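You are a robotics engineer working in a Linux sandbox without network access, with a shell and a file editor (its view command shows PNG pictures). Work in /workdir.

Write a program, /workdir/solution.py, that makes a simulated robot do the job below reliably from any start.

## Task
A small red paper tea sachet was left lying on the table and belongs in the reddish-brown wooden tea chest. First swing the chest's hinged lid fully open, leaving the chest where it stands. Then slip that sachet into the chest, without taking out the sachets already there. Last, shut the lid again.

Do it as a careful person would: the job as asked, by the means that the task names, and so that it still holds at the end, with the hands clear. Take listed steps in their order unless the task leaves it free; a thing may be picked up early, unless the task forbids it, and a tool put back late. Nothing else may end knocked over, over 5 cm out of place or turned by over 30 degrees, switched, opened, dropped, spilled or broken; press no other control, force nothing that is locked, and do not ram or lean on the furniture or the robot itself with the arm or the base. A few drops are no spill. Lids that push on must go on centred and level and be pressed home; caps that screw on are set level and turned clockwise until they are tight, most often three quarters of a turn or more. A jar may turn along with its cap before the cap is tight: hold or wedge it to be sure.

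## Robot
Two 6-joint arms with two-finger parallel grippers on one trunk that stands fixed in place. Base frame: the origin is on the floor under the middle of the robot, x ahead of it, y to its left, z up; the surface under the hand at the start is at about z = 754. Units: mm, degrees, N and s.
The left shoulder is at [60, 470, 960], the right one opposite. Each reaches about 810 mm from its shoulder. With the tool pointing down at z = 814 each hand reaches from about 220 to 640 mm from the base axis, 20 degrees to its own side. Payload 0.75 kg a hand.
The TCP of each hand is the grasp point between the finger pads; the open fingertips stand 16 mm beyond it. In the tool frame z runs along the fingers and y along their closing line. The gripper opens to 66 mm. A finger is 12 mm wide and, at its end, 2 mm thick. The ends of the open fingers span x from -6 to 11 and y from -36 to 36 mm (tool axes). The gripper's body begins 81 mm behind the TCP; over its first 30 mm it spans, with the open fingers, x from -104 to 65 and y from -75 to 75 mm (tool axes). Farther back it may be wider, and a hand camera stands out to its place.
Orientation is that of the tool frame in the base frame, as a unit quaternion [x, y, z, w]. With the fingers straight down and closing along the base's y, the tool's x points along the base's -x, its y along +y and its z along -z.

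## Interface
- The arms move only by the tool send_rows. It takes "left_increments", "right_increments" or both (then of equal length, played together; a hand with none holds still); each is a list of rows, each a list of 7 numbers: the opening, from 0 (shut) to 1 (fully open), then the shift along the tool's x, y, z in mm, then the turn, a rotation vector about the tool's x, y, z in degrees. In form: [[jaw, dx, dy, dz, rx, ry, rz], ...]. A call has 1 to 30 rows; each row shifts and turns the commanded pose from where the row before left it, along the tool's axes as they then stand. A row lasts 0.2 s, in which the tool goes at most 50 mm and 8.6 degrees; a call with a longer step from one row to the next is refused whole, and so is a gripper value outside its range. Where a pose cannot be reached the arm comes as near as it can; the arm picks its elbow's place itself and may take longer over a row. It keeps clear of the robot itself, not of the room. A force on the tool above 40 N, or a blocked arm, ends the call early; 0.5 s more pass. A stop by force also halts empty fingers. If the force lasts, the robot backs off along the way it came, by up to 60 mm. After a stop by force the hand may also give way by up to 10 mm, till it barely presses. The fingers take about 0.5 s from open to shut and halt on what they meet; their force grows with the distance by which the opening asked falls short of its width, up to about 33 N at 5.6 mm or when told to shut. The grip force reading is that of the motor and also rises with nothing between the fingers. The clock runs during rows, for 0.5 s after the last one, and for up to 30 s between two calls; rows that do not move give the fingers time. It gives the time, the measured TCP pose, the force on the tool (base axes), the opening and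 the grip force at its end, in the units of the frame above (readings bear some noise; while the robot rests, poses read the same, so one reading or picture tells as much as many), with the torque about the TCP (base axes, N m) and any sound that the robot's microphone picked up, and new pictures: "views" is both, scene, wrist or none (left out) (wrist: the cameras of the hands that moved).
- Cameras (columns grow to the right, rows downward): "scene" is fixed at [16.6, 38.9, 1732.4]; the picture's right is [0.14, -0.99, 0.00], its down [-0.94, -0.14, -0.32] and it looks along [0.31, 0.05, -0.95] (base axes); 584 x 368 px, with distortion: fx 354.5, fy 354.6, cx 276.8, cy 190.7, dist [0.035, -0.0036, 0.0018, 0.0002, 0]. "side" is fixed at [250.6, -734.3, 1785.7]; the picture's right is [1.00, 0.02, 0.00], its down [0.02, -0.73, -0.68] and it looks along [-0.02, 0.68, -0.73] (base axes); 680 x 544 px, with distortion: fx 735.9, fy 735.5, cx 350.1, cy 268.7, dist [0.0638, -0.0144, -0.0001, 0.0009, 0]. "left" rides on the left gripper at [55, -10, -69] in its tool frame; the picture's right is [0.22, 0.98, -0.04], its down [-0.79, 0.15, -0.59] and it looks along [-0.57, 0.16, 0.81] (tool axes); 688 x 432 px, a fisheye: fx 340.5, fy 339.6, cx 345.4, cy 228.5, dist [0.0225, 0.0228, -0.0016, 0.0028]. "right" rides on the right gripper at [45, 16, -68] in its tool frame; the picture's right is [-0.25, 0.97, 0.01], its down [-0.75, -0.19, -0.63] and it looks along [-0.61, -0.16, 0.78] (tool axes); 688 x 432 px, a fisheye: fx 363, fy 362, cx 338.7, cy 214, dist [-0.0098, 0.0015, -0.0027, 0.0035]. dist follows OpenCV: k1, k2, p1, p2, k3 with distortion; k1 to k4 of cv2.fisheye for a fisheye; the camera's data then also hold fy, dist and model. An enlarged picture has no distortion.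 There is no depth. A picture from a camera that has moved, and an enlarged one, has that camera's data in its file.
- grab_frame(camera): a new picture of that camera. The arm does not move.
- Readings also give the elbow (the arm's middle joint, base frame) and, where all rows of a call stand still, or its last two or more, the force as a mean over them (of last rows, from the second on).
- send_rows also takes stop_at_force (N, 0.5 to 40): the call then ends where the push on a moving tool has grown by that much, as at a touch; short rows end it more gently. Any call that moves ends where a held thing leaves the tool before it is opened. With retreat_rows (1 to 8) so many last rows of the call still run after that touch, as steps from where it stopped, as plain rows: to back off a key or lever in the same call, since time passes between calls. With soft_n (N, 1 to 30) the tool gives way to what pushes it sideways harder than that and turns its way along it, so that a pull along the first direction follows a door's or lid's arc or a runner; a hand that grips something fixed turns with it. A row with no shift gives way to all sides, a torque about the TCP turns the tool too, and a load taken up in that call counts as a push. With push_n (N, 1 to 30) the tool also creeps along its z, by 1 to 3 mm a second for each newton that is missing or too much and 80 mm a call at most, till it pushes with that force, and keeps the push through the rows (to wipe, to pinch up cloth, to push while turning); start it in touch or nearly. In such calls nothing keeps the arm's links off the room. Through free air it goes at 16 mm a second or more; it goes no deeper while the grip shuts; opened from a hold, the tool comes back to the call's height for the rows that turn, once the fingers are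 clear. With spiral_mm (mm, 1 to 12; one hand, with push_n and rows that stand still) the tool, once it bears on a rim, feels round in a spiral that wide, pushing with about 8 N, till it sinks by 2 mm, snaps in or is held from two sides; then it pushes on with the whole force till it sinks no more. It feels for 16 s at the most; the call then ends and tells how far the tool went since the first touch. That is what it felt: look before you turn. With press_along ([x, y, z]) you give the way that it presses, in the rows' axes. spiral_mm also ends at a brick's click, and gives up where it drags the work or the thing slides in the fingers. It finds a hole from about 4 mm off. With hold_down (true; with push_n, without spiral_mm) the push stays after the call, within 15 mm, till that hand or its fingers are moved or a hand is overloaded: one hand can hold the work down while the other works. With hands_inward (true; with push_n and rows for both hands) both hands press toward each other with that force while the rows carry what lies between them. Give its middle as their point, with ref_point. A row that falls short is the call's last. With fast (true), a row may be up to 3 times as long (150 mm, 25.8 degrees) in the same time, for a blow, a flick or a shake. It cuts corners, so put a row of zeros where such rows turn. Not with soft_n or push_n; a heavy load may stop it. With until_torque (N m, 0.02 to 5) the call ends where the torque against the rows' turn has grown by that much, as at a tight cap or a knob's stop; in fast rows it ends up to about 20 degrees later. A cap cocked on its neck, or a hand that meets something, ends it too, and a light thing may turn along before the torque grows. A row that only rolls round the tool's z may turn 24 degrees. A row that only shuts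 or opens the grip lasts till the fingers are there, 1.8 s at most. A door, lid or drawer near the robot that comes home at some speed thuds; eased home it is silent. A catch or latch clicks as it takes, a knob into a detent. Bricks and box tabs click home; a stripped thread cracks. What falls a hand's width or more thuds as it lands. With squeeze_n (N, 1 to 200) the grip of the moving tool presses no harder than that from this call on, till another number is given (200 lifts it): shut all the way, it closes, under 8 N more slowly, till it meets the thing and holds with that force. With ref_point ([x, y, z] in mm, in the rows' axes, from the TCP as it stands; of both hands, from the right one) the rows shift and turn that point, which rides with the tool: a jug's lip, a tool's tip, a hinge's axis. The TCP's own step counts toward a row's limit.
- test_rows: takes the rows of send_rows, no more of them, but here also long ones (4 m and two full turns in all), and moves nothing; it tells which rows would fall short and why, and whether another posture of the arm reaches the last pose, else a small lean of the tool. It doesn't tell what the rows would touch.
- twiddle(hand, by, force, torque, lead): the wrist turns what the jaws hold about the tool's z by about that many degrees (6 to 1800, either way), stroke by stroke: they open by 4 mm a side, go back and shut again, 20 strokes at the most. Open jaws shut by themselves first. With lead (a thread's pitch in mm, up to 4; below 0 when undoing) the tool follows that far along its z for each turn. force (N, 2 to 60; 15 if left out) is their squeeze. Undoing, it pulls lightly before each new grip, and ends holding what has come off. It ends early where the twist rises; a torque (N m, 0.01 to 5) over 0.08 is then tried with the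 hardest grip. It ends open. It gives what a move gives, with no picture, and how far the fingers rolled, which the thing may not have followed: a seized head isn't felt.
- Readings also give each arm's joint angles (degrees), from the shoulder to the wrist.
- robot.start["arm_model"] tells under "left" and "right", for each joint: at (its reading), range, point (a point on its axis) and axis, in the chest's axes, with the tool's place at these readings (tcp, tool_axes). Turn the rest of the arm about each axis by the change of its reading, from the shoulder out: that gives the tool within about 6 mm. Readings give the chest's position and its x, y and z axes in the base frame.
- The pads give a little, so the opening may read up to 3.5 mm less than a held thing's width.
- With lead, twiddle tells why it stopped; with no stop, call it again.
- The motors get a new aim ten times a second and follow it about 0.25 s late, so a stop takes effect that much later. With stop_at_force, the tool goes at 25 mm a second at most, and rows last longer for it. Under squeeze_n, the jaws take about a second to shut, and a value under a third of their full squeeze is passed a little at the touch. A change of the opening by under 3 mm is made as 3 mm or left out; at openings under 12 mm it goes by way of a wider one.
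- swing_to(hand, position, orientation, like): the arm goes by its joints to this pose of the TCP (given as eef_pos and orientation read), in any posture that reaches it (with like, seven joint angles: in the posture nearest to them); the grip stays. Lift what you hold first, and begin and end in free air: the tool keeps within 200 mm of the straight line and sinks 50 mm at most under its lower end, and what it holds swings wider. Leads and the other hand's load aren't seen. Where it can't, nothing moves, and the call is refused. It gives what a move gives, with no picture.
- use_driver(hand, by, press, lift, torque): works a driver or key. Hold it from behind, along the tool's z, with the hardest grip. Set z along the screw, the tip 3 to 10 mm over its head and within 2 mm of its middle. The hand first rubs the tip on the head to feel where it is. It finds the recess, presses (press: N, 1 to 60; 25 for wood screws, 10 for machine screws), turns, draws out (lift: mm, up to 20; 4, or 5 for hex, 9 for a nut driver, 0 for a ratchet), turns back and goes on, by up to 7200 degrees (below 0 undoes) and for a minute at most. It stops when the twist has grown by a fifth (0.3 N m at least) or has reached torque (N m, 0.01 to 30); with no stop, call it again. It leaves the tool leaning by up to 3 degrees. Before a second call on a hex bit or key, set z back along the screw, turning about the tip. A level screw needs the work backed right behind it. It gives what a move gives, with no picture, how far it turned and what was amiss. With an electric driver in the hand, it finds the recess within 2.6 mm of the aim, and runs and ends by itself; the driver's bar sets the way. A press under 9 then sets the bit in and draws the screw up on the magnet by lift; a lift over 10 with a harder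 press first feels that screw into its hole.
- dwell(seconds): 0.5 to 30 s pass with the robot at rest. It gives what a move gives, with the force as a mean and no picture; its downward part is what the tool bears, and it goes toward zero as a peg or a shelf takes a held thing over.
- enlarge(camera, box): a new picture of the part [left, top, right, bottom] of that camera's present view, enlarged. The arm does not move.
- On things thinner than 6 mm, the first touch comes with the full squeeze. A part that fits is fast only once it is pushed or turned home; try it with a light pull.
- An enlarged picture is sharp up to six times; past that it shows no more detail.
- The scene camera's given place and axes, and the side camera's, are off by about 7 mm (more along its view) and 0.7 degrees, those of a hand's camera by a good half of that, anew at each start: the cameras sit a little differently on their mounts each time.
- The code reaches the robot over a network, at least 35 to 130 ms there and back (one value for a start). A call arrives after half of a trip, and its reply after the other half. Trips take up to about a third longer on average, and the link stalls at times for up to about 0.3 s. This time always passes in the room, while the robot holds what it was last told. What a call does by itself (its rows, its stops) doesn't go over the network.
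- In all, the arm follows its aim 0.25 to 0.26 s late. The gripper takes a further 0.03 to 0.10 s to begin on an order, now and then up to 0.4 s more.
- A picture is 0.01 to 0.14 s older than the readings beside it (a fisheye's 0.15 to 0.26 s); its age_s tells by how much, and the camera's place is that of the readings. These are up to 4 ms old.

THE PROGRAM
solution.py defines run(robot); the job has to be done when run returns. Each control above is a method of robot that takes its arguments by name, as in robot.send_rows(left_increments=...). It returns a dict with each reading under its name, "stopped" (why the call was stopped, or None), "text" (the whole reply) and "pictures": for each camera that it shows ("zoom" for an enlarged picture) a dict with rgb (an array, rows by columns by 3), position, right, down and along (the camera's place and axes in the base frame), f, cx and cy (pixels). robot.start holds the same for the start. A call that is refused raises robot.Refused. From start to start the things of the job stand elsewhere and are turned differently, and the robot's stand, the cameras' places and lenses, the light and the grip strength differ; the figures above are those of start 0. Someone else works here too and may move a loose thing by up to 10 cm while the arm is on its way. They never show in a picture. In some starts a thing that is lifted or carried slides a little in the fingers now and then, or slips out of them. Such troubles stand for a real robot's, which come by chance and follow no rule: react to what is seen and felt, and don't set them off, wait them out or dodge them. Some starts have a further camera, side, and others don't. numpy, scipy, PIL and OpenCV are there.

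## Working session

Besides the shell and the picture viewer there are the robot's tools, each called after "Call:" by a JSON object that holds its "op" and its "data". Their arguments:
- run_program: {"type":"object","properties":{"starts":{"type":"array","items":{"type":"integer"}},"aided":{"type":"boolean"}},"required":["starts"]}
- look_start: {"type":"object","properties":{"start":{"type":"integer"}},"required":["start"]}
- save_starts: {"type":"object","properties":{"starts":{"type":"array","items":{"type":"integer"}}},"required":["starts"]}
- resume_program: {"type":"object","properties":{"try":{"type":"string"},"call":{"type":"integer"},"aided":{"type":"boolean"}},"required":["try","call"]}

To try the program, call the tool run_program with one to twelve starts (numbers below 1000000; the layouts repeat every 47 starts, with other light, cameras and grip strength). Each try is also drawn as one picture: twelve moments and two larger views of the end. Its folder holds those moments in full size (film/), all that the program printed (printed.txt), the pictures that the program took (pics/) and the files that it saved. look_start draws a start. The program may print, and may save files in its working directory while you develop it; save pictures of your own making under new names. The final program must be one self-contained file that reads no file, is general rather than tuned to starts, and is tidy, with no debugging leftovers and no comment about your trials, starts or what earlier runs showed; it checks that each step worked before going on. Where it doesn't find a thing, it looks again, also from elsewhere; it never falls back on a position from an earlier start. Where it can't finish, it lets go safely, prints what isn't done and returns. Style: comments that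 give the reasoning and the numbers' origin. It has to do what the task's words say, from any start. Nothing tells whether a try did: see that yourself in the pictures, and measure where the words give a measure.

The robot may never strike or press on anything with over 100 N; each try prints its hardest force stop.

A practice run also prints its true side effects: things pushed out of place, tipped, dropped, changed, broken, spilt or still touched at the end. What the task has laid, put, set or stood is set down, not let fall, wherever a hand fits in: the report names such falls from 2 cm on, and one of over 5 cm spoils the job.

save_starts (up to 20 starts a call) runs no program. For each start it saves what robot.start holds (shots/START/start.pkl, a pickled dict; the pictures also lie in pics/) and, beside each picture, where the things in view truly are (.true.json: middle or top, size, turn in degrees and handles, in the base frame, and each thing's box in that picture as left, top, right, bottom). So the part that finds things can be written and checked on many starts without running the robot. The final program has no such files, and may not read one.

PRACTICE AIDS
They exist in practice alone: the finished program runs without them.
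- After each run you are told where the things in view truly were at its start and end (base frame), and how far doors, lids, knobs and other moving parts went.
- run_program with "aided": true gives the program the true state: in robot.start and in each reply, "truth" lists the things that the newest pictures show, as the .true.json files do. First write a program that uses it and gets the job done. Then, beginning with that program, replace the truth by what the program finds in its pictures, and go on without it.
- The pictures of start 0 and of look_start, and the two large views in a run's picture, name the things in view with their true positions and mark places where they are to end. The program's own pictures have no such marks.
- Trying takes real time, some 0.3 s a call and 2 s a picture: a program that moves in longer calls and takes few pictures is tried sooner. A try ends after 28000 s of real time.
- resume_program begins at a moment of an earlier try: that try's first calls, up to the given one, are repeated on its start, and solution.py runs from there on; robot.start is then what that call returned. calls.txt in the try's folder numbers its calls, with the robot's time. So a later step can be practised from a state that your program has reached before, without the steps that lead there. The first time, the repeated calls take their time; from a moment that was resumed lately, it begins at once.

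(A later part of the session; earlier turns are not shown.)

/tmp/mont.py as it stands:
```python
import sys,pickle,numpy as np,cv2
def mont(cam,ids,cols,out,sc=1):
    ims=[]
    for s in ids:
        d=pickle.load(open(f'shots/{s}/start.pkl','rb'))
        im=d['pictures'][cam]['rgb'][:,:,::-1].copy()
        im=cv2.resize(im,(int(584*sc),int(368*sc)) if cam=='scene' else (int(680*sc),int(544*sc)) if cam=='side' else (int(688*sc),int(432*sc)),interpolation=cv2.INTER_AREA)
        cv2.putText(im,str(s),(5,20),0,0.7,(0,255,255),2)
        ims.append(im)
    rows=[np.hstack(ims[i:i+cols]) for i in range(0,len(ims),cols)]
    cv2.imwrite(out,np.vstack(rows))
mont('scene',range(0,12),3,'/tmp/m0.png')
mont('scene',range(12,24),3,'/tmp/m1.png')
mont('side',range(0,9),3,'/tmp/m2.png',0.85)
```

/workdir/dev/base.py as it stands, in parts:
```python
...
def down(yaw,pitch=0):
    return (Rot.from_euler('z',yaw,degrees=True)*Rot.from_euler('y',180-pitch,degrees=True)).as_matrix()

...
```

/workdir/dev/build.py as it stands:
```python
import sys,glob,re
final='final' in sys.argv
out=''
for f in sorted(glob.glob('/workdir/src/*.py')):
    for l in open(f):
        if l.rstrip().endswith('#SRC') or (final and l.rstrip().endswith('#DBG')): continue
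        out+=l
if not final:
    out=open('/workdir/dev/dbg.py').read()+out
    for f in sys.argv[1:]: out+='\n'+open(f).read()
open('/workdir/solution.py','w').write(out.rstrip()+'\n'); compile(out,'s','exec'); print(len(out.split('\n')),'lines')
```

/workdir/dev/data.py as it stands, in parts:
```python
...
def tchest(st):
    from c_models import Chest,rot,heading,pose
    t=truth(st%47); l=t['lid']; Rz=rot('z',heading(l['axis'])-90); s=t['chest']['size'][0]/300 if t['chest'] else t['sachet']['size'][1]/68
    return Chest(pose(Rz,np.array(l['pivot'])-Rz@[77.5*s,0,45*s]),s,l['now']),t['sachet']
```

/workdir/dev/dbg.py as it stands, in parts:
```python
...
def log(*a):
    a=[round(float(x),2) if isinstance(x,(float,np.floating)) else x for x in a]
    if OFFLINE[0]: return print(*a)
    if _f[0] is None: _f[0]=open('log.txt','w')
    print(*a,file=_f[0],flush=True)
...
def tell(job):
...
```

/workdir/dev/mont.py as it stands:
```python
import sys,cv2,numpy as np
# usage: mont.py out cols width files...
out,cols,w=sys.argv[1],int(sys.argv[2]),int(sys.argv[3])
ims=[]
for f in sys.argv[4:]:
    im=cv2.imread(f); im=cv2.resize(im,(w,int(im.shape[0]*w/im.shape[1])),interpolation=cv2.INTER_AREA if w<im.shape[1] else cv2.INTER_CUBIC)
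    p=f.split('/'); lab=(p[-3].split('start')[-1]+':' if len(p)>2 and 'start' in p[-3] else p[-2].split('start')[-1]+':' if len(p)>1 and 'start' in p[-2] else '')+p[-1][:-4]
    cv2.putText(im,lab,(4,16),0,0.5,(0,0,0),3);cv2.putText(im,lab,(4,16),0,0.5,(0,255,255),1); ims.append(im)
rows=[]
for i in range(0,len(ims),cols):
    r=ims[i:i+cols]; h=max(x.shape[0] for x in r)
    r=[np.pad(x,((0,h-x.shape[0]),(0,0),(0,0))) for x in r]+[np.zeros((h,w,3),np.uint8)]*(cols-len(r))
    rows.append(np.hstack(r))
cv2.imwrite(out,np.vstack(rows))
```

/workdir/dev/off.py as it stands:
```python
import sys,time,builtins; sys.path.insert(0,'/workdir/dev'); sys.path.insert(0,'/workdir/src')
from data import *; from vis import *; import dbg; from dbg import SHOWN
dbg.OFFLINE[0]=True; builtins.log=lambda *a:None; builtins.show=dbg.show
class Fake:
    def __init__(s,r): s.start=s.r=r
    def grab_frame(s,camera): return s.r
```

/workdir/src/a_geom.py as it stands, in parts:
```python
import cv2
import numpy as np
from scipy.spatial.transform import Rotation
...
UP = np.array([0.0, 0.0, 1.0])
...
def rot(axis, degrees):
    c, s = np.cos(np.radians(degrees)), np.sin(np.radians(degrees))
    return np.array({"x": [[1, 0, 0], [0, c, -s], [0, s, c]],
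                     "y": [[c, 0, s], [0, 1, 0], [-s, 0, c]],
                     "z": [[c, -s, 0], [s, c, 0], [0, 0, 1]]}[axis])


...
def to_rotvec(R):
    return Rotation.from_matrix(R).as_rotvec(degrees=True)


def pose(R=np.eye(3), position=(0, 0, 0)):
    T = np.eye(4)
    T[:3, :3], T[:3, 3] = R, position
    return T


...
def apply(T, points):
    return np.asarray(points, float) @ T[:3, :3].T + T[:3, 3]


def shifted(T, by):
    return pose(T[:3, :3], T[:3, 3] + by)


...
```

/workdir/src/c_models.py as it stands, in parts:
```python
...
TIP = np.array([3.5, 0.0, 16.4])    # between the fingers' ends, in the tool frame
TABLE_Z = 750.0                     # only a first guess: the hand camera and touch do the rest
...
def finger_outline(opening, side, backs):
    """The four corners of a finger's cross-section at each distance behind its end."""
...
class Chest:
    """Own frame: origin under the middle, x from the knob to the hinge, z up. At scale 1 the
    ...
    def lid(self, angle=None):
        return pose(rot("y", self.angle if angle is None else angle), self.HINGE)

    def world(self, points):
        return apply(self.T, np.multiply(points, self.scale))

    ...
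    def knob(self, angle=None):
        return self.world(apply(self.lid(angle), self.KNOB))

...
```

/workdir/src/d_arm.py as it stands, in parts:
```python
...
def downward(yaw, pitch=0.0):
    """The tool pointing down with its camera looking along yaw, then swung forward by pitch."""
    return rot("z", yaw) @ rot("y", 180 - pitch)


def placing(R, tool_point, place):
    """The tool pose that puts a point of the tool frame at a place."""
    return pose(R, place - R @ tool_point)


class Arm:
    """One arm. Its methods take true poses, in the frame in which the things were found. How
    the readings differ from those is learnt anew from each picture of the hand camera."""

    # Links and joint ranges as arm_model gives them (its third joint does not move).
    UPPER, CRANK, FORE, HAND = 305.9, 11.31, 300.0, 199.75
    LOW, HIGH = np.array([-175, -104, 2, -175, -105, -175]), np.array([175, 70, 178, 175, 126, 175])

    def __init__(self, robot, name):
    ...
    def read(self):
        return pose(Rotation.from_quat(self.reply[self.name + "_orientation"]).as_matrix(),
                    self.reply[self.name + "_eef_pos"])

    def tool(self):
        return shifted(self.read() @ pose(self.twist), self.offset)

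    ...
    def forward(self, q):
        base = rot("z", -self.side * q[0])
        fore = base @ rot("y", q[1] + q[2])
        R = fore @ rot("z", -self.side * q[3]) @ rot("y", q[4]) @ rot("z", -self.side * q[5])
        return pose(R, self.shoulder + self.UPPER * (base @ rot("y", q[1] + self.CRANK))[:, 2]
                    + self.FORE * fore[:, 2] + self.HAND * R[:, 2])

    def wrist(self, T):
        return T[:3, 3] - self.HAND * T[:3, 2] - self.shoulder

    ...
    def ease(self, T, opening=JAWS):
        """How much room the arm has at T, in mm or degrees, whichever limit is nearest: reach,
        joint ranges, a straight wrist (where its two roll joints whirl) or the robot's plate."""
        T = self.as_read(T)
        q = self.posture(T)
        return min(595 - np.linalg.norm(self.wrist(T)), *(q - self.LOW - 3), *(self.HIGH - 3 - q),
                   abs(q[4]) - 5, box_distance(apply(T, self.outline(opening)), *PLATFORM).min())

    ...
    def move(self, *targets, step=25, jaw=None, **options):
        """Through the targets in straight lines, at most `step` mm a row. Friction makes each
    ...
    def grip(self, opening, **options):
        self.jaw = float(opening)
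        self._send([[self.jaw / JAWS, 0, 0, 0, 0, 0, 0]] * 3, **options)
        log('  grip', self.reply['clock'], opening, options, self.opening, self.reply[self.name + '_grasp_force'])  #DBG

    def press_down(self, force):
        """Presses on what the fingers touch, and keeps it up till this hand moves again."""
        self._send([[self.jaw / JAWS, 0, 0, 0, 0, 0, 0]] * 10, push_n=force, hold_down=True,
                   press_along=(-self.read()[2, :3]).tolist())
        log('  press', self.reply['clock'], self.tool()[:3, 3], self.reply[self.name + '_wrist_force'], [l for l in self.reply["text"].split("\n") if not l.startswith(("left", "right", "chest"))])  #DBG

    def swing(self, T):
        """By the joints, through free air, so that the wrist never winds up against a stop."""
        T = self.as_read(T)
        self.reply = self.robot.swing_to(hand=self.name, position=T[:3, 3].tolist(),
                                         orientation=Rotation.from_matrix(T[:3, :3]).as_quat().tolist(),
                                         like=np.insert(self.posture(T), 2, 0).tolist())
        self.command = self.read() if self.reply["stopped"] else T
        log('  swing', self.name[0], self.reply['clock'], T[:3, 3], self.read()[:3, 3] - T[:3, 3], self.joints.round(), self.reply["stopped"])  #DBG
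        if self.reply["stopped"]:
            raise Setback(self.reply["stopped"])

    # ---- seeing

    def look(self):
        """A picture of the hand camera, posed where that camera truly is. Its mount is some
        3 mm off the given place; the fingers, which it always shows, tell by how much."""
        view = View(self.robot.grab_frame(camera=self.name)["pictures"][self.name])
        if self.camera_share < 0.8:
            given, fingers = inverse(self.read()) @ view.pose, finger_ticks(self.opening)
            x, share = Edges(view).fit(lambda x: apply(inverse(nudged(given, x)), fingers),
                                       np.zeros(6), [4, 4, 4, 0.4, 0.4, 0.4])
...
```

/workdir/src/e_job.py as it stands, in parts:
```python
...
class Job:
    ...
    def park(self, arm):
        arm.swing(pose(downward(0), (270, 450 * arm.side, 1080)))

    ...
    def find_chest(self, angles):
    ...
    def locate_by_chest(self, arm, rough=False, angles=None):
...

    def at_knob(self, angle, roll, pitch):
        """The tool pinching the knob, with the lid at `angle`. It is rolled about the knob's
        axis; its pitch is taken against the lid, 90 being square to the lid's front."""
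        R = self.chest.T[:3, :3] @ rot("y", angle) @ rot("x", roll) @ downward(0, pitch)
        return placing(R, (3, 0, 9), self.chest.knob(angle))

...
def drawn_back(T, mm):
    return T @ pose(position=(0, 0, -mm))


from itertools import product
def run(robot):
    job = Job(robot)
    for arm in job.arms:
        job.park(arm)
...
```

```bash
cd /workdir && python3 - <<'E'
s=open('src/a_geom.py').read()
s=s.replace("import cv2\n","from itertools import product\n\nimport cv2\n",1)
open('src/a_geom.py','w').write(s)
s=open('src/d_arm.py').read()
a=s.index('    def press_down'); b=s.index('    def swing')
s=s[:a]+s[b:]
s=s.replace('''class Arm:''','''def drawn_back(T, distance):
    return T @ pose(position=(0, 0, -distance))


class Arm:''')
open('src/d_arm.py','w').write(s)
s=open('src/e_job.py').read()
a=s.index('    def at_knob')
s=s[:a]+'''    # ---- the lid

    def choose(self, arms, choices, way, cost, opening):
        """The arm and the choice whose way (a list of poses) leaves room and costs least."""
        plans = [(min(arm.ease(T, opening) for T in poses), arm, choice)
                 for choice in choices for poses in [way(*choice)] for arm in arms]
        room, arm, choice = max(plans, key=lambda p: min(p[0], 6) + min(p[0], 20) / 4 - cost(*p[2]))
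        log('plan', way.__qualname__[4:].split('.')[0], arm.name, room, choice)  #DBG
        return arm, choice, room

    def lift_lid(self):
        chest = self.chest

        def pinch(angle, roll, pitch):
            R = chest.T[:3, :3] @ rot("y", angle) @ rot("x", roll) @ downward(0, pitch + angle)
            return placing(R, (3, 0, 8), chest.knob(angle))

        def way(*choice):
            return drawn_back(pinch(10, *choice), 90), pinch(0, *choice), pinch(HALF_OPEN, *choice)

        arm, choice, _ = self.choose([self.lid_arm], product(range(-60, 61, 15), (25, 35, 45, 55)), way,
                                     lambda roll, pitch: abs(roll) / 15 + abs(pitch - 45) / 10, 45)
        arm.approach(way(*choice)[0], jaw=45)
        self.locate_by_chest(arm, True, [0, 5, 10, 15, 20, 25])
        self.helper.offset = arm.offset.copy()
        arm.move(drawn_back(pinch(chest.angle, *choice), 35))
        self.locate_by_chest(arm)
        arm.move(pinch(chest.angle, *choice), step=10)
        tell(self)  #DBG
        arm.grip(0, squeeze_n=25)
        arm.move(*[shifted(pinch(a, *choice), 5 * UP) for a in np.linspace(chest.angle, HALF_OPEN, 9)[1:]])
        chest.angle = HALF_OPEN
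        arm.grip(45)
        arm.move(drawn_back(arm.tool(), 50))
        self.locate_by_chest(arm, True)
        tell(self)  #DBG

    def hold_chest(self, places):
        chest, arm = self.chest, self.helper

        def way(place, turn, pitch):
            T = placing(downward(chest.yaw - turn * arm.side, pitch), (10.8, 0, 4.4),
                        chest.world((place, 144 * arm.side, 45)))
            return shifted(drawn_back(T, 60), 50 * UP), shifted(T, 25 * UP), T, shifted(T, 7 * (T[:3, 0] - UP))

        _, choice, room = self.choose([arm], product(places, range(30, 101, 10), (45, 50, 55, 60)), way,
                                      lambda place, turn, pitch: 3 * places.index(place) + abs(turn - 70) / 20 + abs(pitch - 55) / 10, 0)
        far, near, touching, pressing = way(*choice)
        arm.approach(shifted(drawn_back(far, 70), 40 * UP), far, jaw=45)
        self.locate_by_chest(arm, True)
        arm.move(near)
        self.locate_by_chest(arm)
        arm.grip(0, squeeze_n=20)
        arm.move(touching, pressing, step=8)
        log(' held'); tell(self)  #DBG

    def let_chest_go(self):
        arm = self.helper
        arm.move(shifted(arm.tool(), 25 * (UP - arm.tool()[:3, 0])), shifted(drawn_back(arm.tool(), 130), 100 * UP))
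        self.park(arm)
        log(' let go'); tell(self)  #DBG

    def against_lid(self, angle, outside, depth, y, R):
        chest = self.chest
        fingers = np.concatenate([finger_outline(0, side, np.arange(80.0)) for side in (-1, 1)])
        along, _, across = ((fingers - TIP) @ R.T @ chest.T[:3, :3] @ rot("y", angle) / chest.scale + (depth, 0, 0)).T
        z = 36 - across[along > 0].min() if outside else min(-across[abs(along - 3) < 3].max(initial=-99), 30 - across[along > 0].max())
        return placing(R, TIP, chest.world(apply(chest.lid(angle), (depth - 155, y, z))))

    def push_open(self):
        chest, arm, start = self.chest, self.lid_arm, self.chest.angle

        def touch(angle, y, turn, pitch):
            R = downward(chest.yaw + turn, np.interp(angle, (HALF_OPEN, Chest.OPEN), (55, pitch)))
            return self.against_lid(angle, False, np.interp(angle, (HALF_OPEN, 70), (30, 22)), y * arm.side, R)

        def way(*choice):
            return [drawn_back(touch(start - 10, *choice), 60)] + [touch(a, *choice) for a in (start - 10, 70, 95)]

        _, choice, _ = self.choose([arm], product(range(-40, 81, 20), range(-60, 61, 15), (25, 40, 55)), way,
                                   lambda y, turn, pitch: y / 20 + abs(turn) / 30 + pitch / 20, 0)
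        arm.move(way(*choice)[0], jaw=0)
        at = start - 10
        for _ in range(5):
            goal = min(chest.angle + 30, Chest.OPEN + 3)
            arm.move(*[touch(a, *choice) for a in np.linspace(at, goal, 2 + int((goal - at) / 4))])
            at = goal - 20
            arm.move(touch(at, *choice), drawn_back(touch(at, *choice), 30))
            before = chest.angle
            self.locate_by_chest(arm, True, list(np.arange(goal - 3, before - 2, -6)))
            log(' to', goal, chest.angle, arm.offset); tell(self)  #DBG
            if chest.angle > Chest.OPEN - 1:
                break

    def push_shut(self):
        chest, arm, start = self.chest, self.lid_arm, self.chest.angle

        def touch(angle, y, turn, pitch):
            R = downward(chest.yaw + turn, pitch)
            return self.against_lid(angle, True, np.interp(angle, (45, Chest.OPEN), (40, 20)), y * arm.side, R)

        def way(*choice):
            over = shifted(touch(start + 7, *choice), 55 * UP)
            return [shifted(over, -130 * chest.T[:3, 0]), over] + [touch(a, *choice) for a in (start + 7, 45, -4)]

        _, choice, _ = self.choose([arm], product((-40, 40, 60, 80, 100), range(-75, 61, 15), (25, 35, 45, 55)), way,
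                                   lambda y, turn, pitch: y / 20 + abs(turn) / 30 + abs(pitch - 35) / 20, 0)
        before, over = way(*choice)[:2]
        arm.approach(before, jaw=45)
        self.locate_by_chest(arm, True)
        self.hold_chest((15, -52))
        arm.move(over, *[touch(a, *choice) for a in np.linspace(start + 7, 50, 14)], jaw=0)
        log(' to 50'); tell(self)  #DBG
        self.let_chest_go()
        arm.move(*[touch(a, *choice) for a in np.r_[np.arange(45, 8, -4), np.arange(7, -5, -1.5)]])
        chest.angle = 0
        arm.move(shifted(arm.tool(), 40 * UP), shifted(arm.tool(), 70 * UP - 90 * chest.T[:3, 0]))
        arm.grip(66)
        log(' end'); tell(self)
        self.locate_by_chest(arm, True)


HALF_OPEN = 45
def run(robot):
    job = Job(robot)
    for arm in job.arms:
        job.park(arm)
        arm.look()
    job.lid_arm, job.helper = job.arms
    try:
        job.find_chest((0, 7, 14, 21))
        job.lift_lid()
        job.hold_chest((-40, -55))
        job.push_open()
        job.let_chest_go()
        job.push_shut()
    except (Setback, robot.Refused) as e: print(e); log('STOP', e)
'''
open('src/e_job.py','w').write(s)
s=open('src/d_arm.py').read()
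s=s.replace('''    # ---- seeing
''','''    def approach(self, first, *rest, jaw):
        """Swings to above the first pose, high enough to clear the open lid, and comes down."""
        self.swing(shifted(first, max(0, TABLE_Z + 270 - first[2, 3]) * UP))
        self.move(first, *rest, jaw=jaw)

    # ---- seeing
''')
open('src/d_arm.py','w').write(s)
E
cat > dev/t_plan.py <<'E'
from off import *; import e_job; from e_job import *
o=[]; builtins.log=lambda *a: a[0]=='plan' and o.extend([a[1][:6],round(a[3]),a[4]]); builtins.tell=lambda j:0
for n in ('move','approach','grip','swing'): setattr(Arm,n,lambda *a,**k:None)
Job.locate_by_chest=lambda *a,**k:None
for st in range(47):
    j=Job(Fake(start(st))); j.chest=tchest(st)[0]; j.lid_arm,j.helper=j.arms; o.clear(); t0=time.time()
    for a in j.arms: a.camera=pose(position=(52,0,-69))
    j.lift_lid(); j.hold_chest((-40,-55)); j.push_open(); j.chest.angle=92; j.push_shut()
    if min(o[1::3])<10: print(st,*o,round(time.time()-t0,1))
E
cd dev && python3 t_plan.py
```

```text
1 lift_l 35 (0, 45) hold_c 14 (-40, 70, 55) push_o 39 (-40, 0, 25) push_s 30 (-40, 0, 35) hold_c 9 (15, 60, 55) 0.6
3 lift_l 35 (0, 45) hold_c 15 (-40, 60, 55) push_o 25 (-40, -15, 40) push_s 16 (80, 0, 55) hold_c 7 (15, 60, 55) 0.6
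8 lift_l 16 (0, 45) hold_c -4 (-55, 60, 60) push_o 22 (-40, 0, 25) push_s 26 (-40, 15, 35) hold_c -4 (-52, 60, 60) 0.6
9 lift_l 10 (0, 55) hold_c 14 (-40, 50, 55) push_o 20 (20, -30, 55) push_s -18 (100, -30, 55) hold_c 7 (15, 40, 55) 0.6
12 lift_l 25 (0, 45) hold_c 22 (-40, 70, 55) push_o 8 (40, -15, 55) push_s -95 (100, -15, 55) hold_c 19 (15, 70, 55) 0.6
13 lift_l 25 (0, 45) hold_c 20 (-40, 70, 55) push_o 14 (0, -15, 55) push_s -64 (100, -15, 55) hold_c 21 (15, 70, 55) 0.6
16 lift_l 19 (0, 45) hold_c 5 (-40, 30, 55) push_o 23 (-40, -15, 25) push_s 19 (-40, 0, 35) hold_c 7 (-52, 30, 55) 0.6
19 lift_l 21 (0, 45) hold_c 17 (-40, 60, 55) push_o 17 (-40, -30, 55) push_s 4 (100, -30, 55) hold_c 11 (15, 50, 55) 0.6
21 lift_l 8 (-60, 25) hold_c 17 (-40, 30, 55) push_o 20 (0, -45, 55) push_s 16 (100, -30, 55) hold_c 7 (15, 30, 55) 0.6
22 lift_l 27 (0, 45) hold_c 16 (-40, 50, 55) push_o 21 (-40, -15, 40) push_s 17 (40, -15, 55) hold_c 7 (15, 50, 55) 0.7
25 lift_l 21 (15, 35) hold_c 17 (-40, 60, 60) push_o 19 (-40, 15, 40) push_s -37 (60, 0, 55) hold_c 16 (15, 50, 55) 0.6
26 lift_l 14 (0, 45) hold_c 17 (-40, 90, 55) push_o 20 (-40, 0, 40) push_s -19 (100, 0, 55) hold_c 14 (15, 80, 60) 0.6
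30 lift_l 30 (0, 45) hold_c 26 (-40, 70, 60) push_o 20 (-40, -15, 55) push_s -16 (100, -15, 55) hold_c 18 (15, 70, 55) 0.7
34 lift_l 30 (0, 45) hold_c 2 (-40, 60, 60) push_o 33 (-40, 0, 25) push_s 25 (-40, 0, 35) hold_c 4 (-52, 50, 55) 0.7
35 lift_l 34 (0, 45) hold_c 12 (-40, 70, 55) push_o 19 (-40, -15, 25) push_s 20 (40, 0, 55) hold_c 6 (15, 50, 55) 0.7
36 lift_l 33 (0, 45) hold_c 5 (-40, 60, 55) push_o 35 (-40, 0, 25) push_s 28 (-40, 0, 35) hold_c 7 (-52, 60, 55) 0.7
39 lift_l 31 (0, 45) hold_c 7 (-40, 50, 55) push_o 22 (-40, -15, 55) push_s -8 (100, -15, 55) hold_c 7 (-52, 60, 55) 0.7
42 lift_l 27 (0, 45) hold_c 21 (-40, 70, 55) push_o 16 (-40, -15, 55) push_s -21 (100, -15, 55) hold_c 22 (15, 70, 55) 0.7
43 lift_l 11 (0, 55) hold_c 17 (-40, 40, 55) push_o 20 (0, -30, 55) push_s 1 (100, -30, 55) hold_c 7 (15, 40, 55) 0.7
44 lift_l 36 (0, 45) hold_c 13 (-40, 70, 55) push_o 35 (-40, 0, 25) push_s 26 (-40, 0, 35) hold_c 8 (15, 60, 55) 0.7
45 lift_l 36 (0, 45) hold_c 9 (-40, 50, 55) push_o 24 (-40, 0, 40) push_s 18 (40, 0, 55) hold_c 11 (-52, 50, 55) 0.7
46 lift_l 29 (0, 45) hold_c 21 (-40, 70, 55) push_o 16 (-40, -15, 55) push_s -27 (100, -15, 55) hold_c 22 (15, 70, 55) 0.7
```

```bash
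cd /workdir/dev && cat > /tmp/b.py <<'E'
import sys; sys.path.insert(0,'/workdir/dev')
from off import *; from d_arm import *
np.set_printoptions(precision=2)
import re
for s in (1,7,8,9):
    D=[];FF=[]
    for f in glob.glob(f'/workdir/runs/01[12]_start{s}/log.txt'):
        L=open(f).read().split('\n')
        for l,n in zip(L,L[1:]):
            if l.startswith('LAG left'): D.append(json.loads(l[9:])); FF.append(json.loads(re.search(r'F (\[.*?\])',n)[1]))
    D=np.array(D); q,dq,way,lag=D.transpose(1,0,2); a=Arm(Fake(start(s)),'left')
    r=np.array([np.hypot(*a.wrist(a.forward(x))[:2]) for x in q])
    print('start',s,len(D))
    for j in range(6):
        o=[]
        for w in (1,-1):
            m=(way[:,j]==w)&(dq[:,j]*w>.5); o+=[np.percentile(lag[m,j]/(r[m]/190 if (j,w)==(1,-1) else 1),[10,50,90]) if m.any() else None]
        print(' ',j,*o)
    A=[]
    for x,l in zip(q,lag):
        T=a.forward(x); J=np.array([np.r_[(a.forward(x+d*.01)-T)[:3,3]/1000,np.radians(to_rotvec(a.forward(x+d*.01)[:3,:3]@T[:3,:3].T))]/np.radians(.01) for d in np.eye(6)])
        A.append((np.linalg.inv(J)*np.radians(l))[:3])
    K,res=np.linalg.lstsq(np.concatenate(A),np.ravel(FF),rcond=None)[:2]; print('  K',K,np.sqrt(res/len(D)/3))
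E
python3 /tmp/b.py
```

```text
start 1 28
  0 [0.14 0.23 0.55] [-0.38 -0.21 -0.05]
  1 [-0.13  0.    0.4 ] [-1.26 -1.07 -0.93]
  2 [-0.05  0.21  0.42] [-1.04 -0.9  -0.54]
  3 [-0.63 -0.01  0.31] [-0.93 -0.52 -0.4 ]
  4 [0.18 0.39 0.9 ] [-0.73 -0.16  0.04]
  5 [0.25 0.51 0.89] [-0.45 -0.32  0.32]
  K [ -52.27 -105.63 -165.18  -40.11  -12.46  -23.7 ] [3.18]
start 7 27
  0 [0.13 0.23 0.31] [-0.48 -0.24 -0.04]
  1 [-0.54 -0.22 -0.07] [-1.28 -1.07 -0.85]
  2 [-0.35  0.16  0.43] [-1.03 -0.79 -0.56]
  3 [-0.38  0.    0.6 ] [-0.85 -0.58 -0.23]
  4 [-0.02  0.16  0.43] [-0.47 -0.11  0.32]
  5 [0.22 0.42 0.76] [-0.8  -0.35  0.19]
  K [  12.29  -99.1  -218.75  -30.87  339.55   19.35] [6.16]
start 8 27
  0 [0.01 0.18 0.43] [-0.33 -0.24  0.11]
  1 [-0.15 -0.03  0.28] [-1.56 -1.26 -1.06]
  2 [0.33 0.5  0.6 ] [-1.47 -1.08 -0.72]
  3 [-0.14  0.18  0.49] [-0.96 -0.22  0.37]
  4 [0.2  0.56 0.64] [-0.56 -0.34  0.12]
  5 [-0.33  0.1   0.82] [-0.65 -0.3  -0.07]
  K [ -34.97  -90.39 -151.04    9.41  -19.85   -9.33] [4.14]
start 9 28
  0 [0.02 0.17 0.58] [-0.54 -0.22  0.  ]
  1 [-0.62 -0.32  0.86] [-1.18 -1.07 -0.94]
  2 [-0.42  0.17  0.53] [-2.39 -0.93 -0.51]
  3 [-0.02  0.53  0.7 ] [-0.83 -0.66  0.14]
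  4 [-0.2   0.09  0.52] [-0.67 -0.42 -0.04]
  5 [-0.54  0.27  0.65] [-0.69 -0.42  0.08]
  K [-149.14  -62.96  -19.4   153.56  360.89 -126.17] [11.33]
```

```bash
cd /workdir && python3 - <<'E'
s=open('src/e_job.py').read()
a=s.index('    def push_shut'); b=s.index('HALF_OPEN = 45')
s=s[:a]+'''    def tip_lid(self):
        chest, arm, start = self.chest, self.lid_arm, self.chest.angle

        def touch(angle, depth, y, turn, pitch):
            R = downward(chest.yaw + turn, np.interp(angle, (55, Chest.OPEN), (55, pitch)))
            return placing(R, (8.4, 0, 16.4), chest.world(apply(chest.lid(angle), (depth - 155, y * arm.side, 16))))

        def way(*choice):
            return drawn_back(touch(start, -25, *choice), 70), touch(start, -20, *choice), touch(start, 20, *choice), touch(55, 10, *choice)

        _, choice, _ = self.choose([arm], product((35, 55, 75), range(-60, 61, 10), (35, 45, 55, 65, 72)), way,
                                   lambda y, turn, pitch: y / 8 + abs(turn) / 30 + abs(pitch - 45) / 20, 0)
        arm.approach(way(*choice)[0], jaw=45)
        self.locate_by_chest(arm, True)
        arm.move(touch(start, -18, *choice))
        self.locate_by_chest(arm)
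        arm.grip(0)
        depth = np.linalg.norm(arm.tool()[:3, 3] - arm.shoulder) / 35
        arm.move(touch(start, depth, *choice), step=10)
        log(' pressed', depth); tell(self)
        for span in ((88, 84, 80), (75, 70), (65, 60, 55, 50)):
            arm.move(*[touch(a, np.interp(a, (50, 75), (depth / 2, depth)), *choice) for a in span])
            log(' to', span[-1]); tell(self)
        arm.move(touch(52, -30, *choice), drawn_back(touch(52, -30, *choice), 30))
        arm.grip(45)
        self.locate_by_chest(arm, True, [53, 59, 65, 72, 80, 90])

    def push_shut(self):
        chest, arm, start = self.chest, self.lid_arm, self.chest.angle

        def touch(angle, y, turn, pitch):
            R = downward(chest.yaw + turn, pitch)
            return self.against_lid(angle, True, np.interp(angle, (35, 65), (35, 22)), y * arm.side, R)

        def way(*choice):
            over = shifted(touch(start + 7, *choice), -45 * (chest.T @ chest.lid(start))[:3, 0])
            return [over] + [touch(a, *choice) for a in (start + 7, start / 2, -4)]

        _, choice, _ = self.choose([arm], product((0, 40, 80), range(-75, 61, 15), (25, 35, 45, 55, 65)), way,
                                   lambda y, turn, pitch: y / 20 + abs(turn) / 30 + abs(pitch - 40) / 20, 0)
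        arm.move(way(*choice)[0], *[touch(a, *choice) for a in np.r_[np.arange(start + 7, 8, -4), np.arange(7, -5, -1.5)]], jaw=0)
        chest.angle = 0
        arm.move(shifted(arm.tool(), 40 * UP), shifted(arm.tool(), 70 * UP - 100 * chest.T[:3, 0]))
        arm.grip(66)
        log(' end'); tell(self)
        self.locate_by_chest(arm, True)


'''+s[b:]
s=s.replace("        job.push_shut()\n","        job.tip_lid()\n        job.push_shut()\n")
open('src/e_job.py','w').write(s)
E
sed -i 's/j.chest.angle=92; j.push_shut()/j.chest.angle=92; j.tip_lid(); j.chest.angle=58; j.push_shut()/; s/min(o\[1::3\])<10: print(st,\*o,/min(o[10::3])<12: print(st,*o[9:],/' dev/t_plan.py; (cd dev; python3 t_plan.py); python3 dev/build.py
```

```text
926 lines
```

Call:
{"op": "run_program", "data": {"starts": [7,8,9,12], "aided": true}}

```text
start 7: the program ran to its end; ended at 89 s after 74 calls; force stops 0; side effects: none; picture: runs/013_start7/film.png
truly, at the start (base frame, mm): tea chest lid middle [385.0, 22.0, 817.0], turned to 7.6 degrees (shut 0.0, open 92.0); tea sachet middle [224.0, 3.0, 742.0], turned -172.0 degrees; tea chest middle [382.0, 22.0, 761.0], turned -96.0 degrees; bread plate middle [454.0, -339.0, 751.0], turned 84.0 degrees; fork middle [309.0, -364.0, 746.0], turned -73.0 degrees; napkin middle [197.0, -342.0, 741.0], its own corners [[255.0, -253.0, 741.0], [255.0, -254.0, 742.0], [228.0, -440.0, 742.0], [230.0, -440.0, 741.0]], 52% lying open
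truly, at the end (base frame, mm): tea chest lid middle [389.0, 24.0, 808.0], turned to -0.0 degrees (shut 0.0, open 92.0); tea sachet middle [224.0, 3.0, 742.0], turned -172.0 degrees; tea chest middle [389.0, 24.0, 761.0], turned -96.0 degrees; fork middle [309.0, -364.0, 746.0], turned -73.0 degrees; napkin middle [197.0, -342.0, 741.0], its own corners [[255.0, -253.0, 741.0], [255.0, -254.0, 742.0], [228.0, -440.0, 742.0], [230.0, -440.0, 741.0]], 52% lying open; bread plate middle [454.0, -339.0, 751.0], turned 84.0 degrees
truly, parts that move: tea chest lid turns from 0 (shut) to 92 (open) degrees: 7.6 at the start, -0 to 92 on the way, -0 at the end

start 8: the program ran to its end; ended at 16 s after 15 calls; force stops 0; side effects: none; picture: runs/013_start8/film.png
truly, at the start (base frame, mm): tea chest lid middle [489.0, 326.0, 826.0], turned to 12.4 degrees (shut 0.0, open 92.0); tea sachet middle [353.0, 129.0, 744.0], turned -61.0 degrees; tea sachet middle [435.0, 431.0, 776.0], turned -91.0 degrees; tea sachet middle [434.0, 361.0, 776.0], turned -91.0 degrees; tea sachet middle [432.0, 293.0, 776.0], turned -91.0 degrees; fork middle [420.0, -226.0, 748.0], turned -98.0 degrees; napkin middle [304.0, -236.0, 742.0], its own corners [[348.0, -140.0, 742.0], [348.0, -141.0, 743.0], [348.0, -329.0, 743.0], [350.0, -329.0, 742.0]], 52% lying open; tea chest middle [482.0, 326.0, 763.0], turned -91.0 degrees; bread plate middle [584.0, -180.0, 752.0], turned 76.0 degrees
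truly, at the end (base frame, mm): tea chest lid middle [537.0, 322.0, 855.0], turned to 43.7 degrees (shut 0.0, open 92.0); tea sachet middle [353.0, 129.0, 744.0], turned -61.0 degrees; tea sachet middle [455.0, 357.0, 776.0], turned -90.0 degrees; tea sachet middle [450.0, 357.0, 776.0], turned -90.0 degrees; tea sachet middle [449.0, 289.0, 776.0], turned -90.0 degrees; tea sachet middle [455.0, 288.0, 776.0], turned -90.0 degrees; tea sachet middle [461.0, 288.0, 776.0], turned -90.0 degrees; tea sachet middle [466.0, 288.0, 776.0], turned -90.0 degrees; tea sachet middle [472.0, 357.0, 776.0], turned -90.0 degrees; tea chest middle [499.0, 322.0, 763.0], turned -90.0 degrees; tea sachet middle [462.0, 427.0, 776.0], turned -90.0 degrees; tea sachet middle [467.0, 426.0, 776.0], turned -90.0 degrees; tea sachet middle [450.0, 427.0, 776.0], turned -90.0 degrees; tea sachet middle [456.0, 428.0, 776.0], turned -90.0 degrees; tea sachet middle [479.0, 427.0, 776.0], turned -90.0 degrees; napkin middle [304.0, -236.0, 742.0], its own corners [[348.0, -140.0, 742.0], [348.0, -141.0, 743.0], [348.0, -329.0, 743.0], [350.0, -329.0, 742.0]], 52% lying open
truly, parts that move: tea chest lid turns from 0 (shut) to 92 (open) degrees: 12.4 at the start, 12.3 to 43.7 on the way, 43.7 at the end
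stopped in row 8 (left hand): the held thing left the tool; the commanded pose is now the measured one

start 9: the program ran to its end; ended at 77 s after 62 calls; force stops 0; side effects: none; picture: runs/013_start9/film.png
truly, at the start (base frame, mm): tea chest lid middle [602.0, 63.0, 840.0], turned to 15.4 degrees (shut 0.0, open 92.0); tea sachet middle [437.0, -25.0, 749.0], turned -112.0 degrees; napkin middle [315.0, -335.0, 747.0], its own corners [[364.0, -241.0, 747.0], [364.0, -242.0, 748.0], [355.0, -430.0, 747.0], [358.0, -430.0, 747.0]], 52% lying open; fork middle [410.0, -287.0, 752.0], turned -78.0 degrees; tea sachet middle [551.0, 12.0, 783.0], turned -76.0 degrees; tea sachet middle [533.0, 83.0, 783.0], turned -76.0 degrees; tea sachet middle [514.0, 156.0, 783.0], turned -76.0 degrees
truly, at the end (base frame, mm): tea chest lid middle [703.0, 84.0, 872.0], turned to 91.9 degrees (shut 0.0, open 92.0); tea sachet middle [437.0, -25.0, 749.0], turned -112.0 degrees; tea chest top [596.0, 57.0, 752.0], turned -76.0 degrees; tea sachet middle [516.0, 152.0, 784.0], turned -76.0 degrees; tea sachet middle [522.0, 154.0, 783.0], turned -76.0 degrees; tea sachet middle [528.0, 154.0, 783.0], turned -76.0 degrees; tea sachet middle [534.0, 156.0, 783.0], turned -76.0 degrees; tea sachet middle [535.0, 80.0, 784.0], turned -76.0 degrees; tea sachet middle [540.0, 158.0, 783.0], turned -76.0 degrees; tea sachet middle [541.0, 81.0, 783.0], turned -76.0 degrees; tea sachet middle [546.0, 84.0, 783.0], turned -76.0 degrees; tea sachet middle [546.0, 159.0, 783.0], turned -76.0 degrees; tea sachet middle [552.0, 85.0, 783.0], turned -76.0 degrees; tea sachet middle [559.0, 85.0, 783.0], turned -76.0 degrees; tea sachet middle [564.0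, 88.0, 783.0], turned -76.0 degrees; tea sachet middle [553.0, 9.0, 783.0], turned -76.0 degrees
truly, parts that move: tea chest lid turns from 0 (shut) to 92 (open) degrees: 15.4 at the start, 15.3 to 92 on the way, 91.9 at the end
the hand camera does not show the chest where it was

start 12: the program ran to its end; ended at 47 s after 38 calls; force stops 1, the hardest at 40 N; side effects: none; picture: runs/013_start12/film.png
truly, at the start (base frame, mm): tea chest lid middle [597.0, 40.0, 858.0], turned to 17.1 degrees (shut 0.0, open 92.0); tea sachet middle [414.0, -132.0, 760.0], turned -23.0 degrees; tea sachet middle [545.0, 164.0, 796.0], turned -97.0 degrees; tea sachet middle [535.0, 87.0, 796.0], turned -97.0 degrees; tea sachet middle [525.0, 11.0, 796.0], turned -97.0 degrees; napkin middle [373.0, -384.0, 758.0], its own corners [[421.0, -289.0, 758.0], [420.0, -290.0, 759.0], [414.0, -478.0, 758.0], [417.0, -478.0, 758.0]], 52% lying open; tea chest middle [585.0, 42.0, 781.0], turned -97.0 degrees; fork middle [496.0, -385.0, 763.0], turned -103.0 degrees
truly, at the end (base frame, mm): tea chest lid middle [711.0, 15.0, 888.0], turned to 92.0 degrees (shut 0.0, open 92.0); tea sachet middle [414.0, -132.0, 760.0], turned -23.0 degrees; tea sachet middle [555.0, 3.0, 796.0], turned -100.0 degrees; tea sachet middle [549.0, 4.0, 796.0], turned -100.0 degrees; tea sachet middle [543.0, 5.0, 796.0], turned -100.0 degrees; tea sachet middle [568.0, 0.0, 796.0], turned -100.0 degrees; tea sachet middle [562.0, 2.0, 796.0], turned -100.0 degrees; tea sachet middle [537.0, 7.0, 796.0], turned -100.0 degrees; tea chest middle [598.0, 34.0, 781.0], turned -100.0 degrees; tea sachet middle [594.0, 153.0, 796.0], turned -100.0 degrees;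 tea sachet middle [569.0, 80.0, 796.0], turned -100.0 degrees; tea sachet middle [588.0, 155.0, 796.0], turned -100.0 degrees; tea sachet middle [563.0, 81.0, 796.0], turned -100.0 degrees; tea sachet middle [582.0, 155.0, 796.0], turned -100.0 degrees; tea sachet middle [556.0, 81.0, 796.0], turned -100.0 degrees; tea sachet middle [550.0, 82.0, 796.0], turned -100.0 degrees
truly, parts that move: tea chest lid turns from 0 (shut) to 92 (open) degrees: 17.1 at the start, 16.9 to 92 on the way, 92 at the end
stopped in row 3 (left hand): the force on the tool passed its limit at 40 N (the readings are from after the stop); the commanded pose is now the measured one
```

```bash
cd /workdir && dev/lg 13 'TRUTH|plan|STOP|^ [a-z]'
```

```text
== start12
plan lift_lid left 25.5 (0, 45) T [0. 0. 0. 0.] lid 17.0 T [ 1. -2. 0. 0.] lid 43.8
plan hold_chest right 22.06 (-40, 70, 55)
 held T [ 1. -1. 0. 0.] lid 43.8
plan push_open left 11.52 (60, -15, 55)
 to 74.9 72.07 [-21.6 -2.2 0.6] T [ 1. -1. 0. 0.] lid 73.3
 to 95.0 88.27 [-26. 2.9 -2.3] T [ 5. -5. 0. -1.1] lid 92.0
STOP stopped in row 3 (left hand): the force on the tool passed its limit at 40 N (the readings are from after the stop); the commanded pose is now the measured one ['clo
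STOP stopped in row 3 (left hand): the force on the tool passed its limit at 40 N (the readings are from after the stop); the commanded pose is now the measured one
== start7
plan lift_lid left 30.63 (0, 35) T [0. 0. 0. 0.] lid 7.6 T [6. 2. 0. 1.1] lid 44.0
plan hold_chest right 23.17 (-40, 70, 55)
 held T [7. 5. 0. 1.1] lid 43.9
plan push_open left 21.7 (-40, 0, 40)
 to 74.69 71.68 [ 4.1 -6.4 13.3] T [8. 5. 0. 1.1] lid 70.4
 to 95.0 89.78 [-0.9 -9.9 15. ] T [8. 5. 0. 1.1] lid 90.1
 to 95.0 90.19 [ -5.5 -11.3 14.4] T [8. 5. 0. 1.1] lid 92.0
 to 95.0 90.72 [-5.9 -7.6 13.7] T [11. 2. 0. 0.] lid 92.0
 to 95.0 91.02 [-6.5 -7. 13.4] T [12. 1. 0. -0.1] lid 92.0
 let go T [11. 0. 0. -0.6] lid 92.0
plan tip_lid left 33.6 (35, 0, 45)
 pressed 17.02 T [11. 0. 0. -0.6] lid 92.0
 to 80 T [11. 0. 0. -0.6] lid 92.0
 to 70 T [11. 0. 0. -0.6] lid 92.0
 to 50 T [11. 0. 0. -0.6] lid 92.0
plan push_shut left 17.75 (0, -15, 45)
 end T [7. 2. 0. 0.] lid -0.0
== start8
plan lift_lid left 16.4 (0, 45) T [0. 0. 0. 0.] lid 12.3
STOP stopped in row 8 (left hand): the held thing left the tool; the commanded pose is now the measured one ['clock: 15.9', "left joints allow a turn about the tool's z o
STOP stopped in row 8 (left hand): the held thing left the tool; the commanded pose is now the measured one
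== start9
plan lift_lid left 15.18 (0, 45) T [0. 0. 0. 0.] lid 15.4 T [ 3. -2. 0. 0.6] lid 43.5
plan hold_chest right 14.43 (-40, 50, 55)
 held T [ 3. -2. 0. 0.6] lid 43.4
plan push_open left 19.54 (20, -30, 55)
 to 74.23 73.24 [-3.8 26.6 1.3] T [ 3. -2. 0. 0.6] lid 72.4
 to 95.0 92.29 [-7.3 24.5 -1.2] T [ 4. -2. 0. 0.6] lid 92.0
 let go T [ 3. -3. 0. 0.6] lid 92.0
plan tip_lid left 20.16 (35, -20, 65)
 pressed 19.73 T [ 3. -3. 0. 0.6] lid 92.0
 to 80 T [ 3. -3. 0. 0.6] lid 92.0
 to 70 T [ 3. -3. 0. 0.6] lid 92.0
 to 50 T [ 3. -3. 0. 0.6] lid 92.0
plan push_shut left -26.87 (80, -30, 65)
 end T [ 3. -3. 0. 0.6] lid 91.9
STOP the hand camera does not show the chest where it was
```

```bash
cd /workdir && grep -vE 'LAG' runs/013_start7/log.txt | sed -n '/tip_lid/,/push_shut/p' | cut -c1-170;  grep -vE 'LAG' runs/013_start8/log.txt | tail -14 | cut -c1-170; grep -vE 'LAG' runs/013_start12/log.txt | tail -14 | cut -c1-170; rm /tmp/m.png; python3 dev/mont.py /tmp/m.png 3 600 runs/013_start7/fit{07,09,11,12,13}*.jpg runs/013_start12/fit07*.jpg
```

```text
plan tip_lid left 33.6 (35, 0, 45)
  swing l 61.4 [ 436.3   60.9 1014.3] [  0.   -2.3 -22.9] [ 59.  25.  79. -42.  57.  72.] None
  move l 62.6 [ 429.8   53.9 1027.7] err [-1.7 -0.3 -0.9] [ 0.   0.3 -0. ] F [8.9, -16.4, 1.0] op 45.3 q [ 59.  22.  79. -42.  57.  72.]
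   [fit11]
  sight chest [ 1.8  4.2 -1.4] [-0.4 -0.3 -0. ] angle 91.07 share 0.81
  move l 64.1 [479.1  48.5 971.9] err [-0.6 -0.3 -3.5] [-0.3  0.2  0.2] F [-12.3, 15.6, -1.4] op 45.3 q [ 55.  32.  74. -43.  51.  71.]
   [fit12]
  sight chest [-3.3 -0.6  3.7] [-0.   0.4  0.1] angle 91.65 share 0.81
  grip 66.6 0 {} 0.0 26.0
  move l 68.0 [478.5  48.6 939. ] err [ 5.3 -2.5 19.9] [ 0.9 -2.2 -0.2] F [5.8, -9.6, 17.2] op 0.0 q [ 54.  33.  77. -48.  46.  77.]
 pressed 17.02
   TRUTH chest moved [11.   0.   0.  -0.6] lid 92.0 tilt 0
  move l 69.2 [452.7  51.4 939.6] err [-0.4 -1.7  6.3] [ 0.6 -0.5 -0.1] F [7.7, -13.5, 0.7] op 0.0 q [ 58.  30.  85. -54.  45.  86.]
 to 80
   TRUTH chest moved [11.   0.   0.  -0.6] lid 92.0 tilt 0
  move l 70.2 [429.   54.  937.5] err [-0.7 -0.7 -0.8] [0.  0.4 0. ] F [10.1, -15.6, -3.6] op 0.0 q [ 61.  28.  91. -60.  46.  95.]
 to 70
   TRUTH chest moved [11.   0.   0.  -0.6] lid 92.0 tilt 0
  move l 71.6 [382.   59.1 923.6] err [ 0.3  0.8 -2.1] [-0.1  0.3  0.2] F [8.0, -16.4, -5.7] op 0.0 q [ 66.  26. 100. -71.  48. 111.]
 to 50
   TRUTH chest moved [11.   0.   0.  -0.6] lid 92.0
  move l 73.0 [339.5  63.8 971.9] err [-0.2  0.3 -2.8] [-0.   0.1 -0.1] F [6.7, -14.8, -4.3] op 0.0 q [ 72.  18. 103. -66.  54. 107.]
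  grip 74.4 45 {} 44.9 0.0
   [fit13]
  sight chest [-12.6  -2.2  -9.2] [ 0.4 -4.1 -0.4] angle 84.9 share 0.76
plan push_shut left 17.75 (0, -15, 45)
chest scene [488.3 315.7 750. ] -1.83 0.96 8.82 0.76
plan lift_lid left 16.4 (0, 45)
  swing l 5.1 [ 340.4  320.4 1020. ] [ 0.5  1.5 -3.2] [ 46. -27. 135. -43.  46.  68.] None
  move l 6.7 [340.4 320.4 906.8] err [ 0.9 -1.6  1. ] [-0.1  0.1 -0.4] F [1.3, -0.9, 7.3] op 45.1 q [ 46. -12. 148. -76.  31. 109.]
   [fit01]
  sight chest [ 8.  -5.1 15.8] [-0.3  0.3 -1.8] angle 12.43 share 0.83
  move l 9.1 [381.2 319.1 874.4] err [ 1.2 -1.8  0.8] [ 0.2 -0.1 -0.3] F [-9.5, 5.6, 4.6] op 45.1 q [  39.    2.  147. -107.   26.  136.]
   [fit02]
  sight chest [-5.9 -0.  -1. ] [ 0.5 -0.7  0.1] angle 12.6 share 0.8
  move l 10.6 [406.1 318.3 850.2] err [ 0.6 -0.2  0.4] [ 0.7 -0.2 -0. ] F [-13.3, 4.7, 4.7] op 45.1 q [  35.   10.  143. -119.   26.  144.]
   TRUTH chest moved [0. 0. 0. 0.] lid 12.3 tilt 0
  grip 13.0 0 {'squeeze_n': 25} 11.0 22.2
STOP stopped in row 8 (left hand): the held thing left the tool; the commanded pose is now the measured one ['clock: 15.9', "left joints allow a turn about the tool's z o
STOP stopped in row 8 (left hand): the held thing left the tool; the commanded pose is now the measured one
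  move l 36.3 [542.3 113.4 940. ] err [-0.8  0.3 -5.4] [-0.   0.5  0.2] F [13.9, -10.6, -7.1] op 0.0 q [ 40.  28.  92. -65.  16.  75.]
   [fit06]
  sight chest [-1.3  4.   2.3] [ 1.4  0.3 -0.4] angle 72.07 share 0.66
 to 74.9 72.07 [-21.6  -2.2   0.6]
   TRUTH chest moved [ 1. -1.  0.  0.] lid 73.3
  move l 41.0 [670.7  89.5 957.1] err [-3.3 -3.  -5.8] [0.1 0.5 0.2] F [-27.8, 18.3, -1.4] op 0.0 q [ 34.  53.  42. -23.  32.  27.]
  move l 42.5 [591.1 106.7 970.3] err [-0.1  0.  -4. ] [-0.1  0.3  0.5] F [17.6, -14.6, -3.7] op 0.0 q [ 38.  34.  75. -42.  22.  48.]
   [fit07]
  sight chest [-4.4  5.  -2.9] [-1.  -3.9  1.3] angle 88.27 share 0.55
 to 95.0 88.27 [-26.    2.9  -2.3]
   TRUTH chest moved [ 5.  -5.   0.  -1.1] lid 92.0 tilt 0
  move l 45.8 [670.7  89.5 957.1] err [-3.9 -5.  -3.4] [0.5 0.4 0.3] F [-27.7, 15.7, -1.6] op 0.0 q [ 34.  60.  25. -14.  45.  19.]
STOP stopped in row 3 (left hand): the force on the tool passed its limit at 40 N (the readings are from after the stop); the commanded pose is now the measured one ['clo
STOP stopped in row 3 (left hand): the force on the tool passed its limit at 40 N (the readings are from after the stop); the commanded pose is now the measured one
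```

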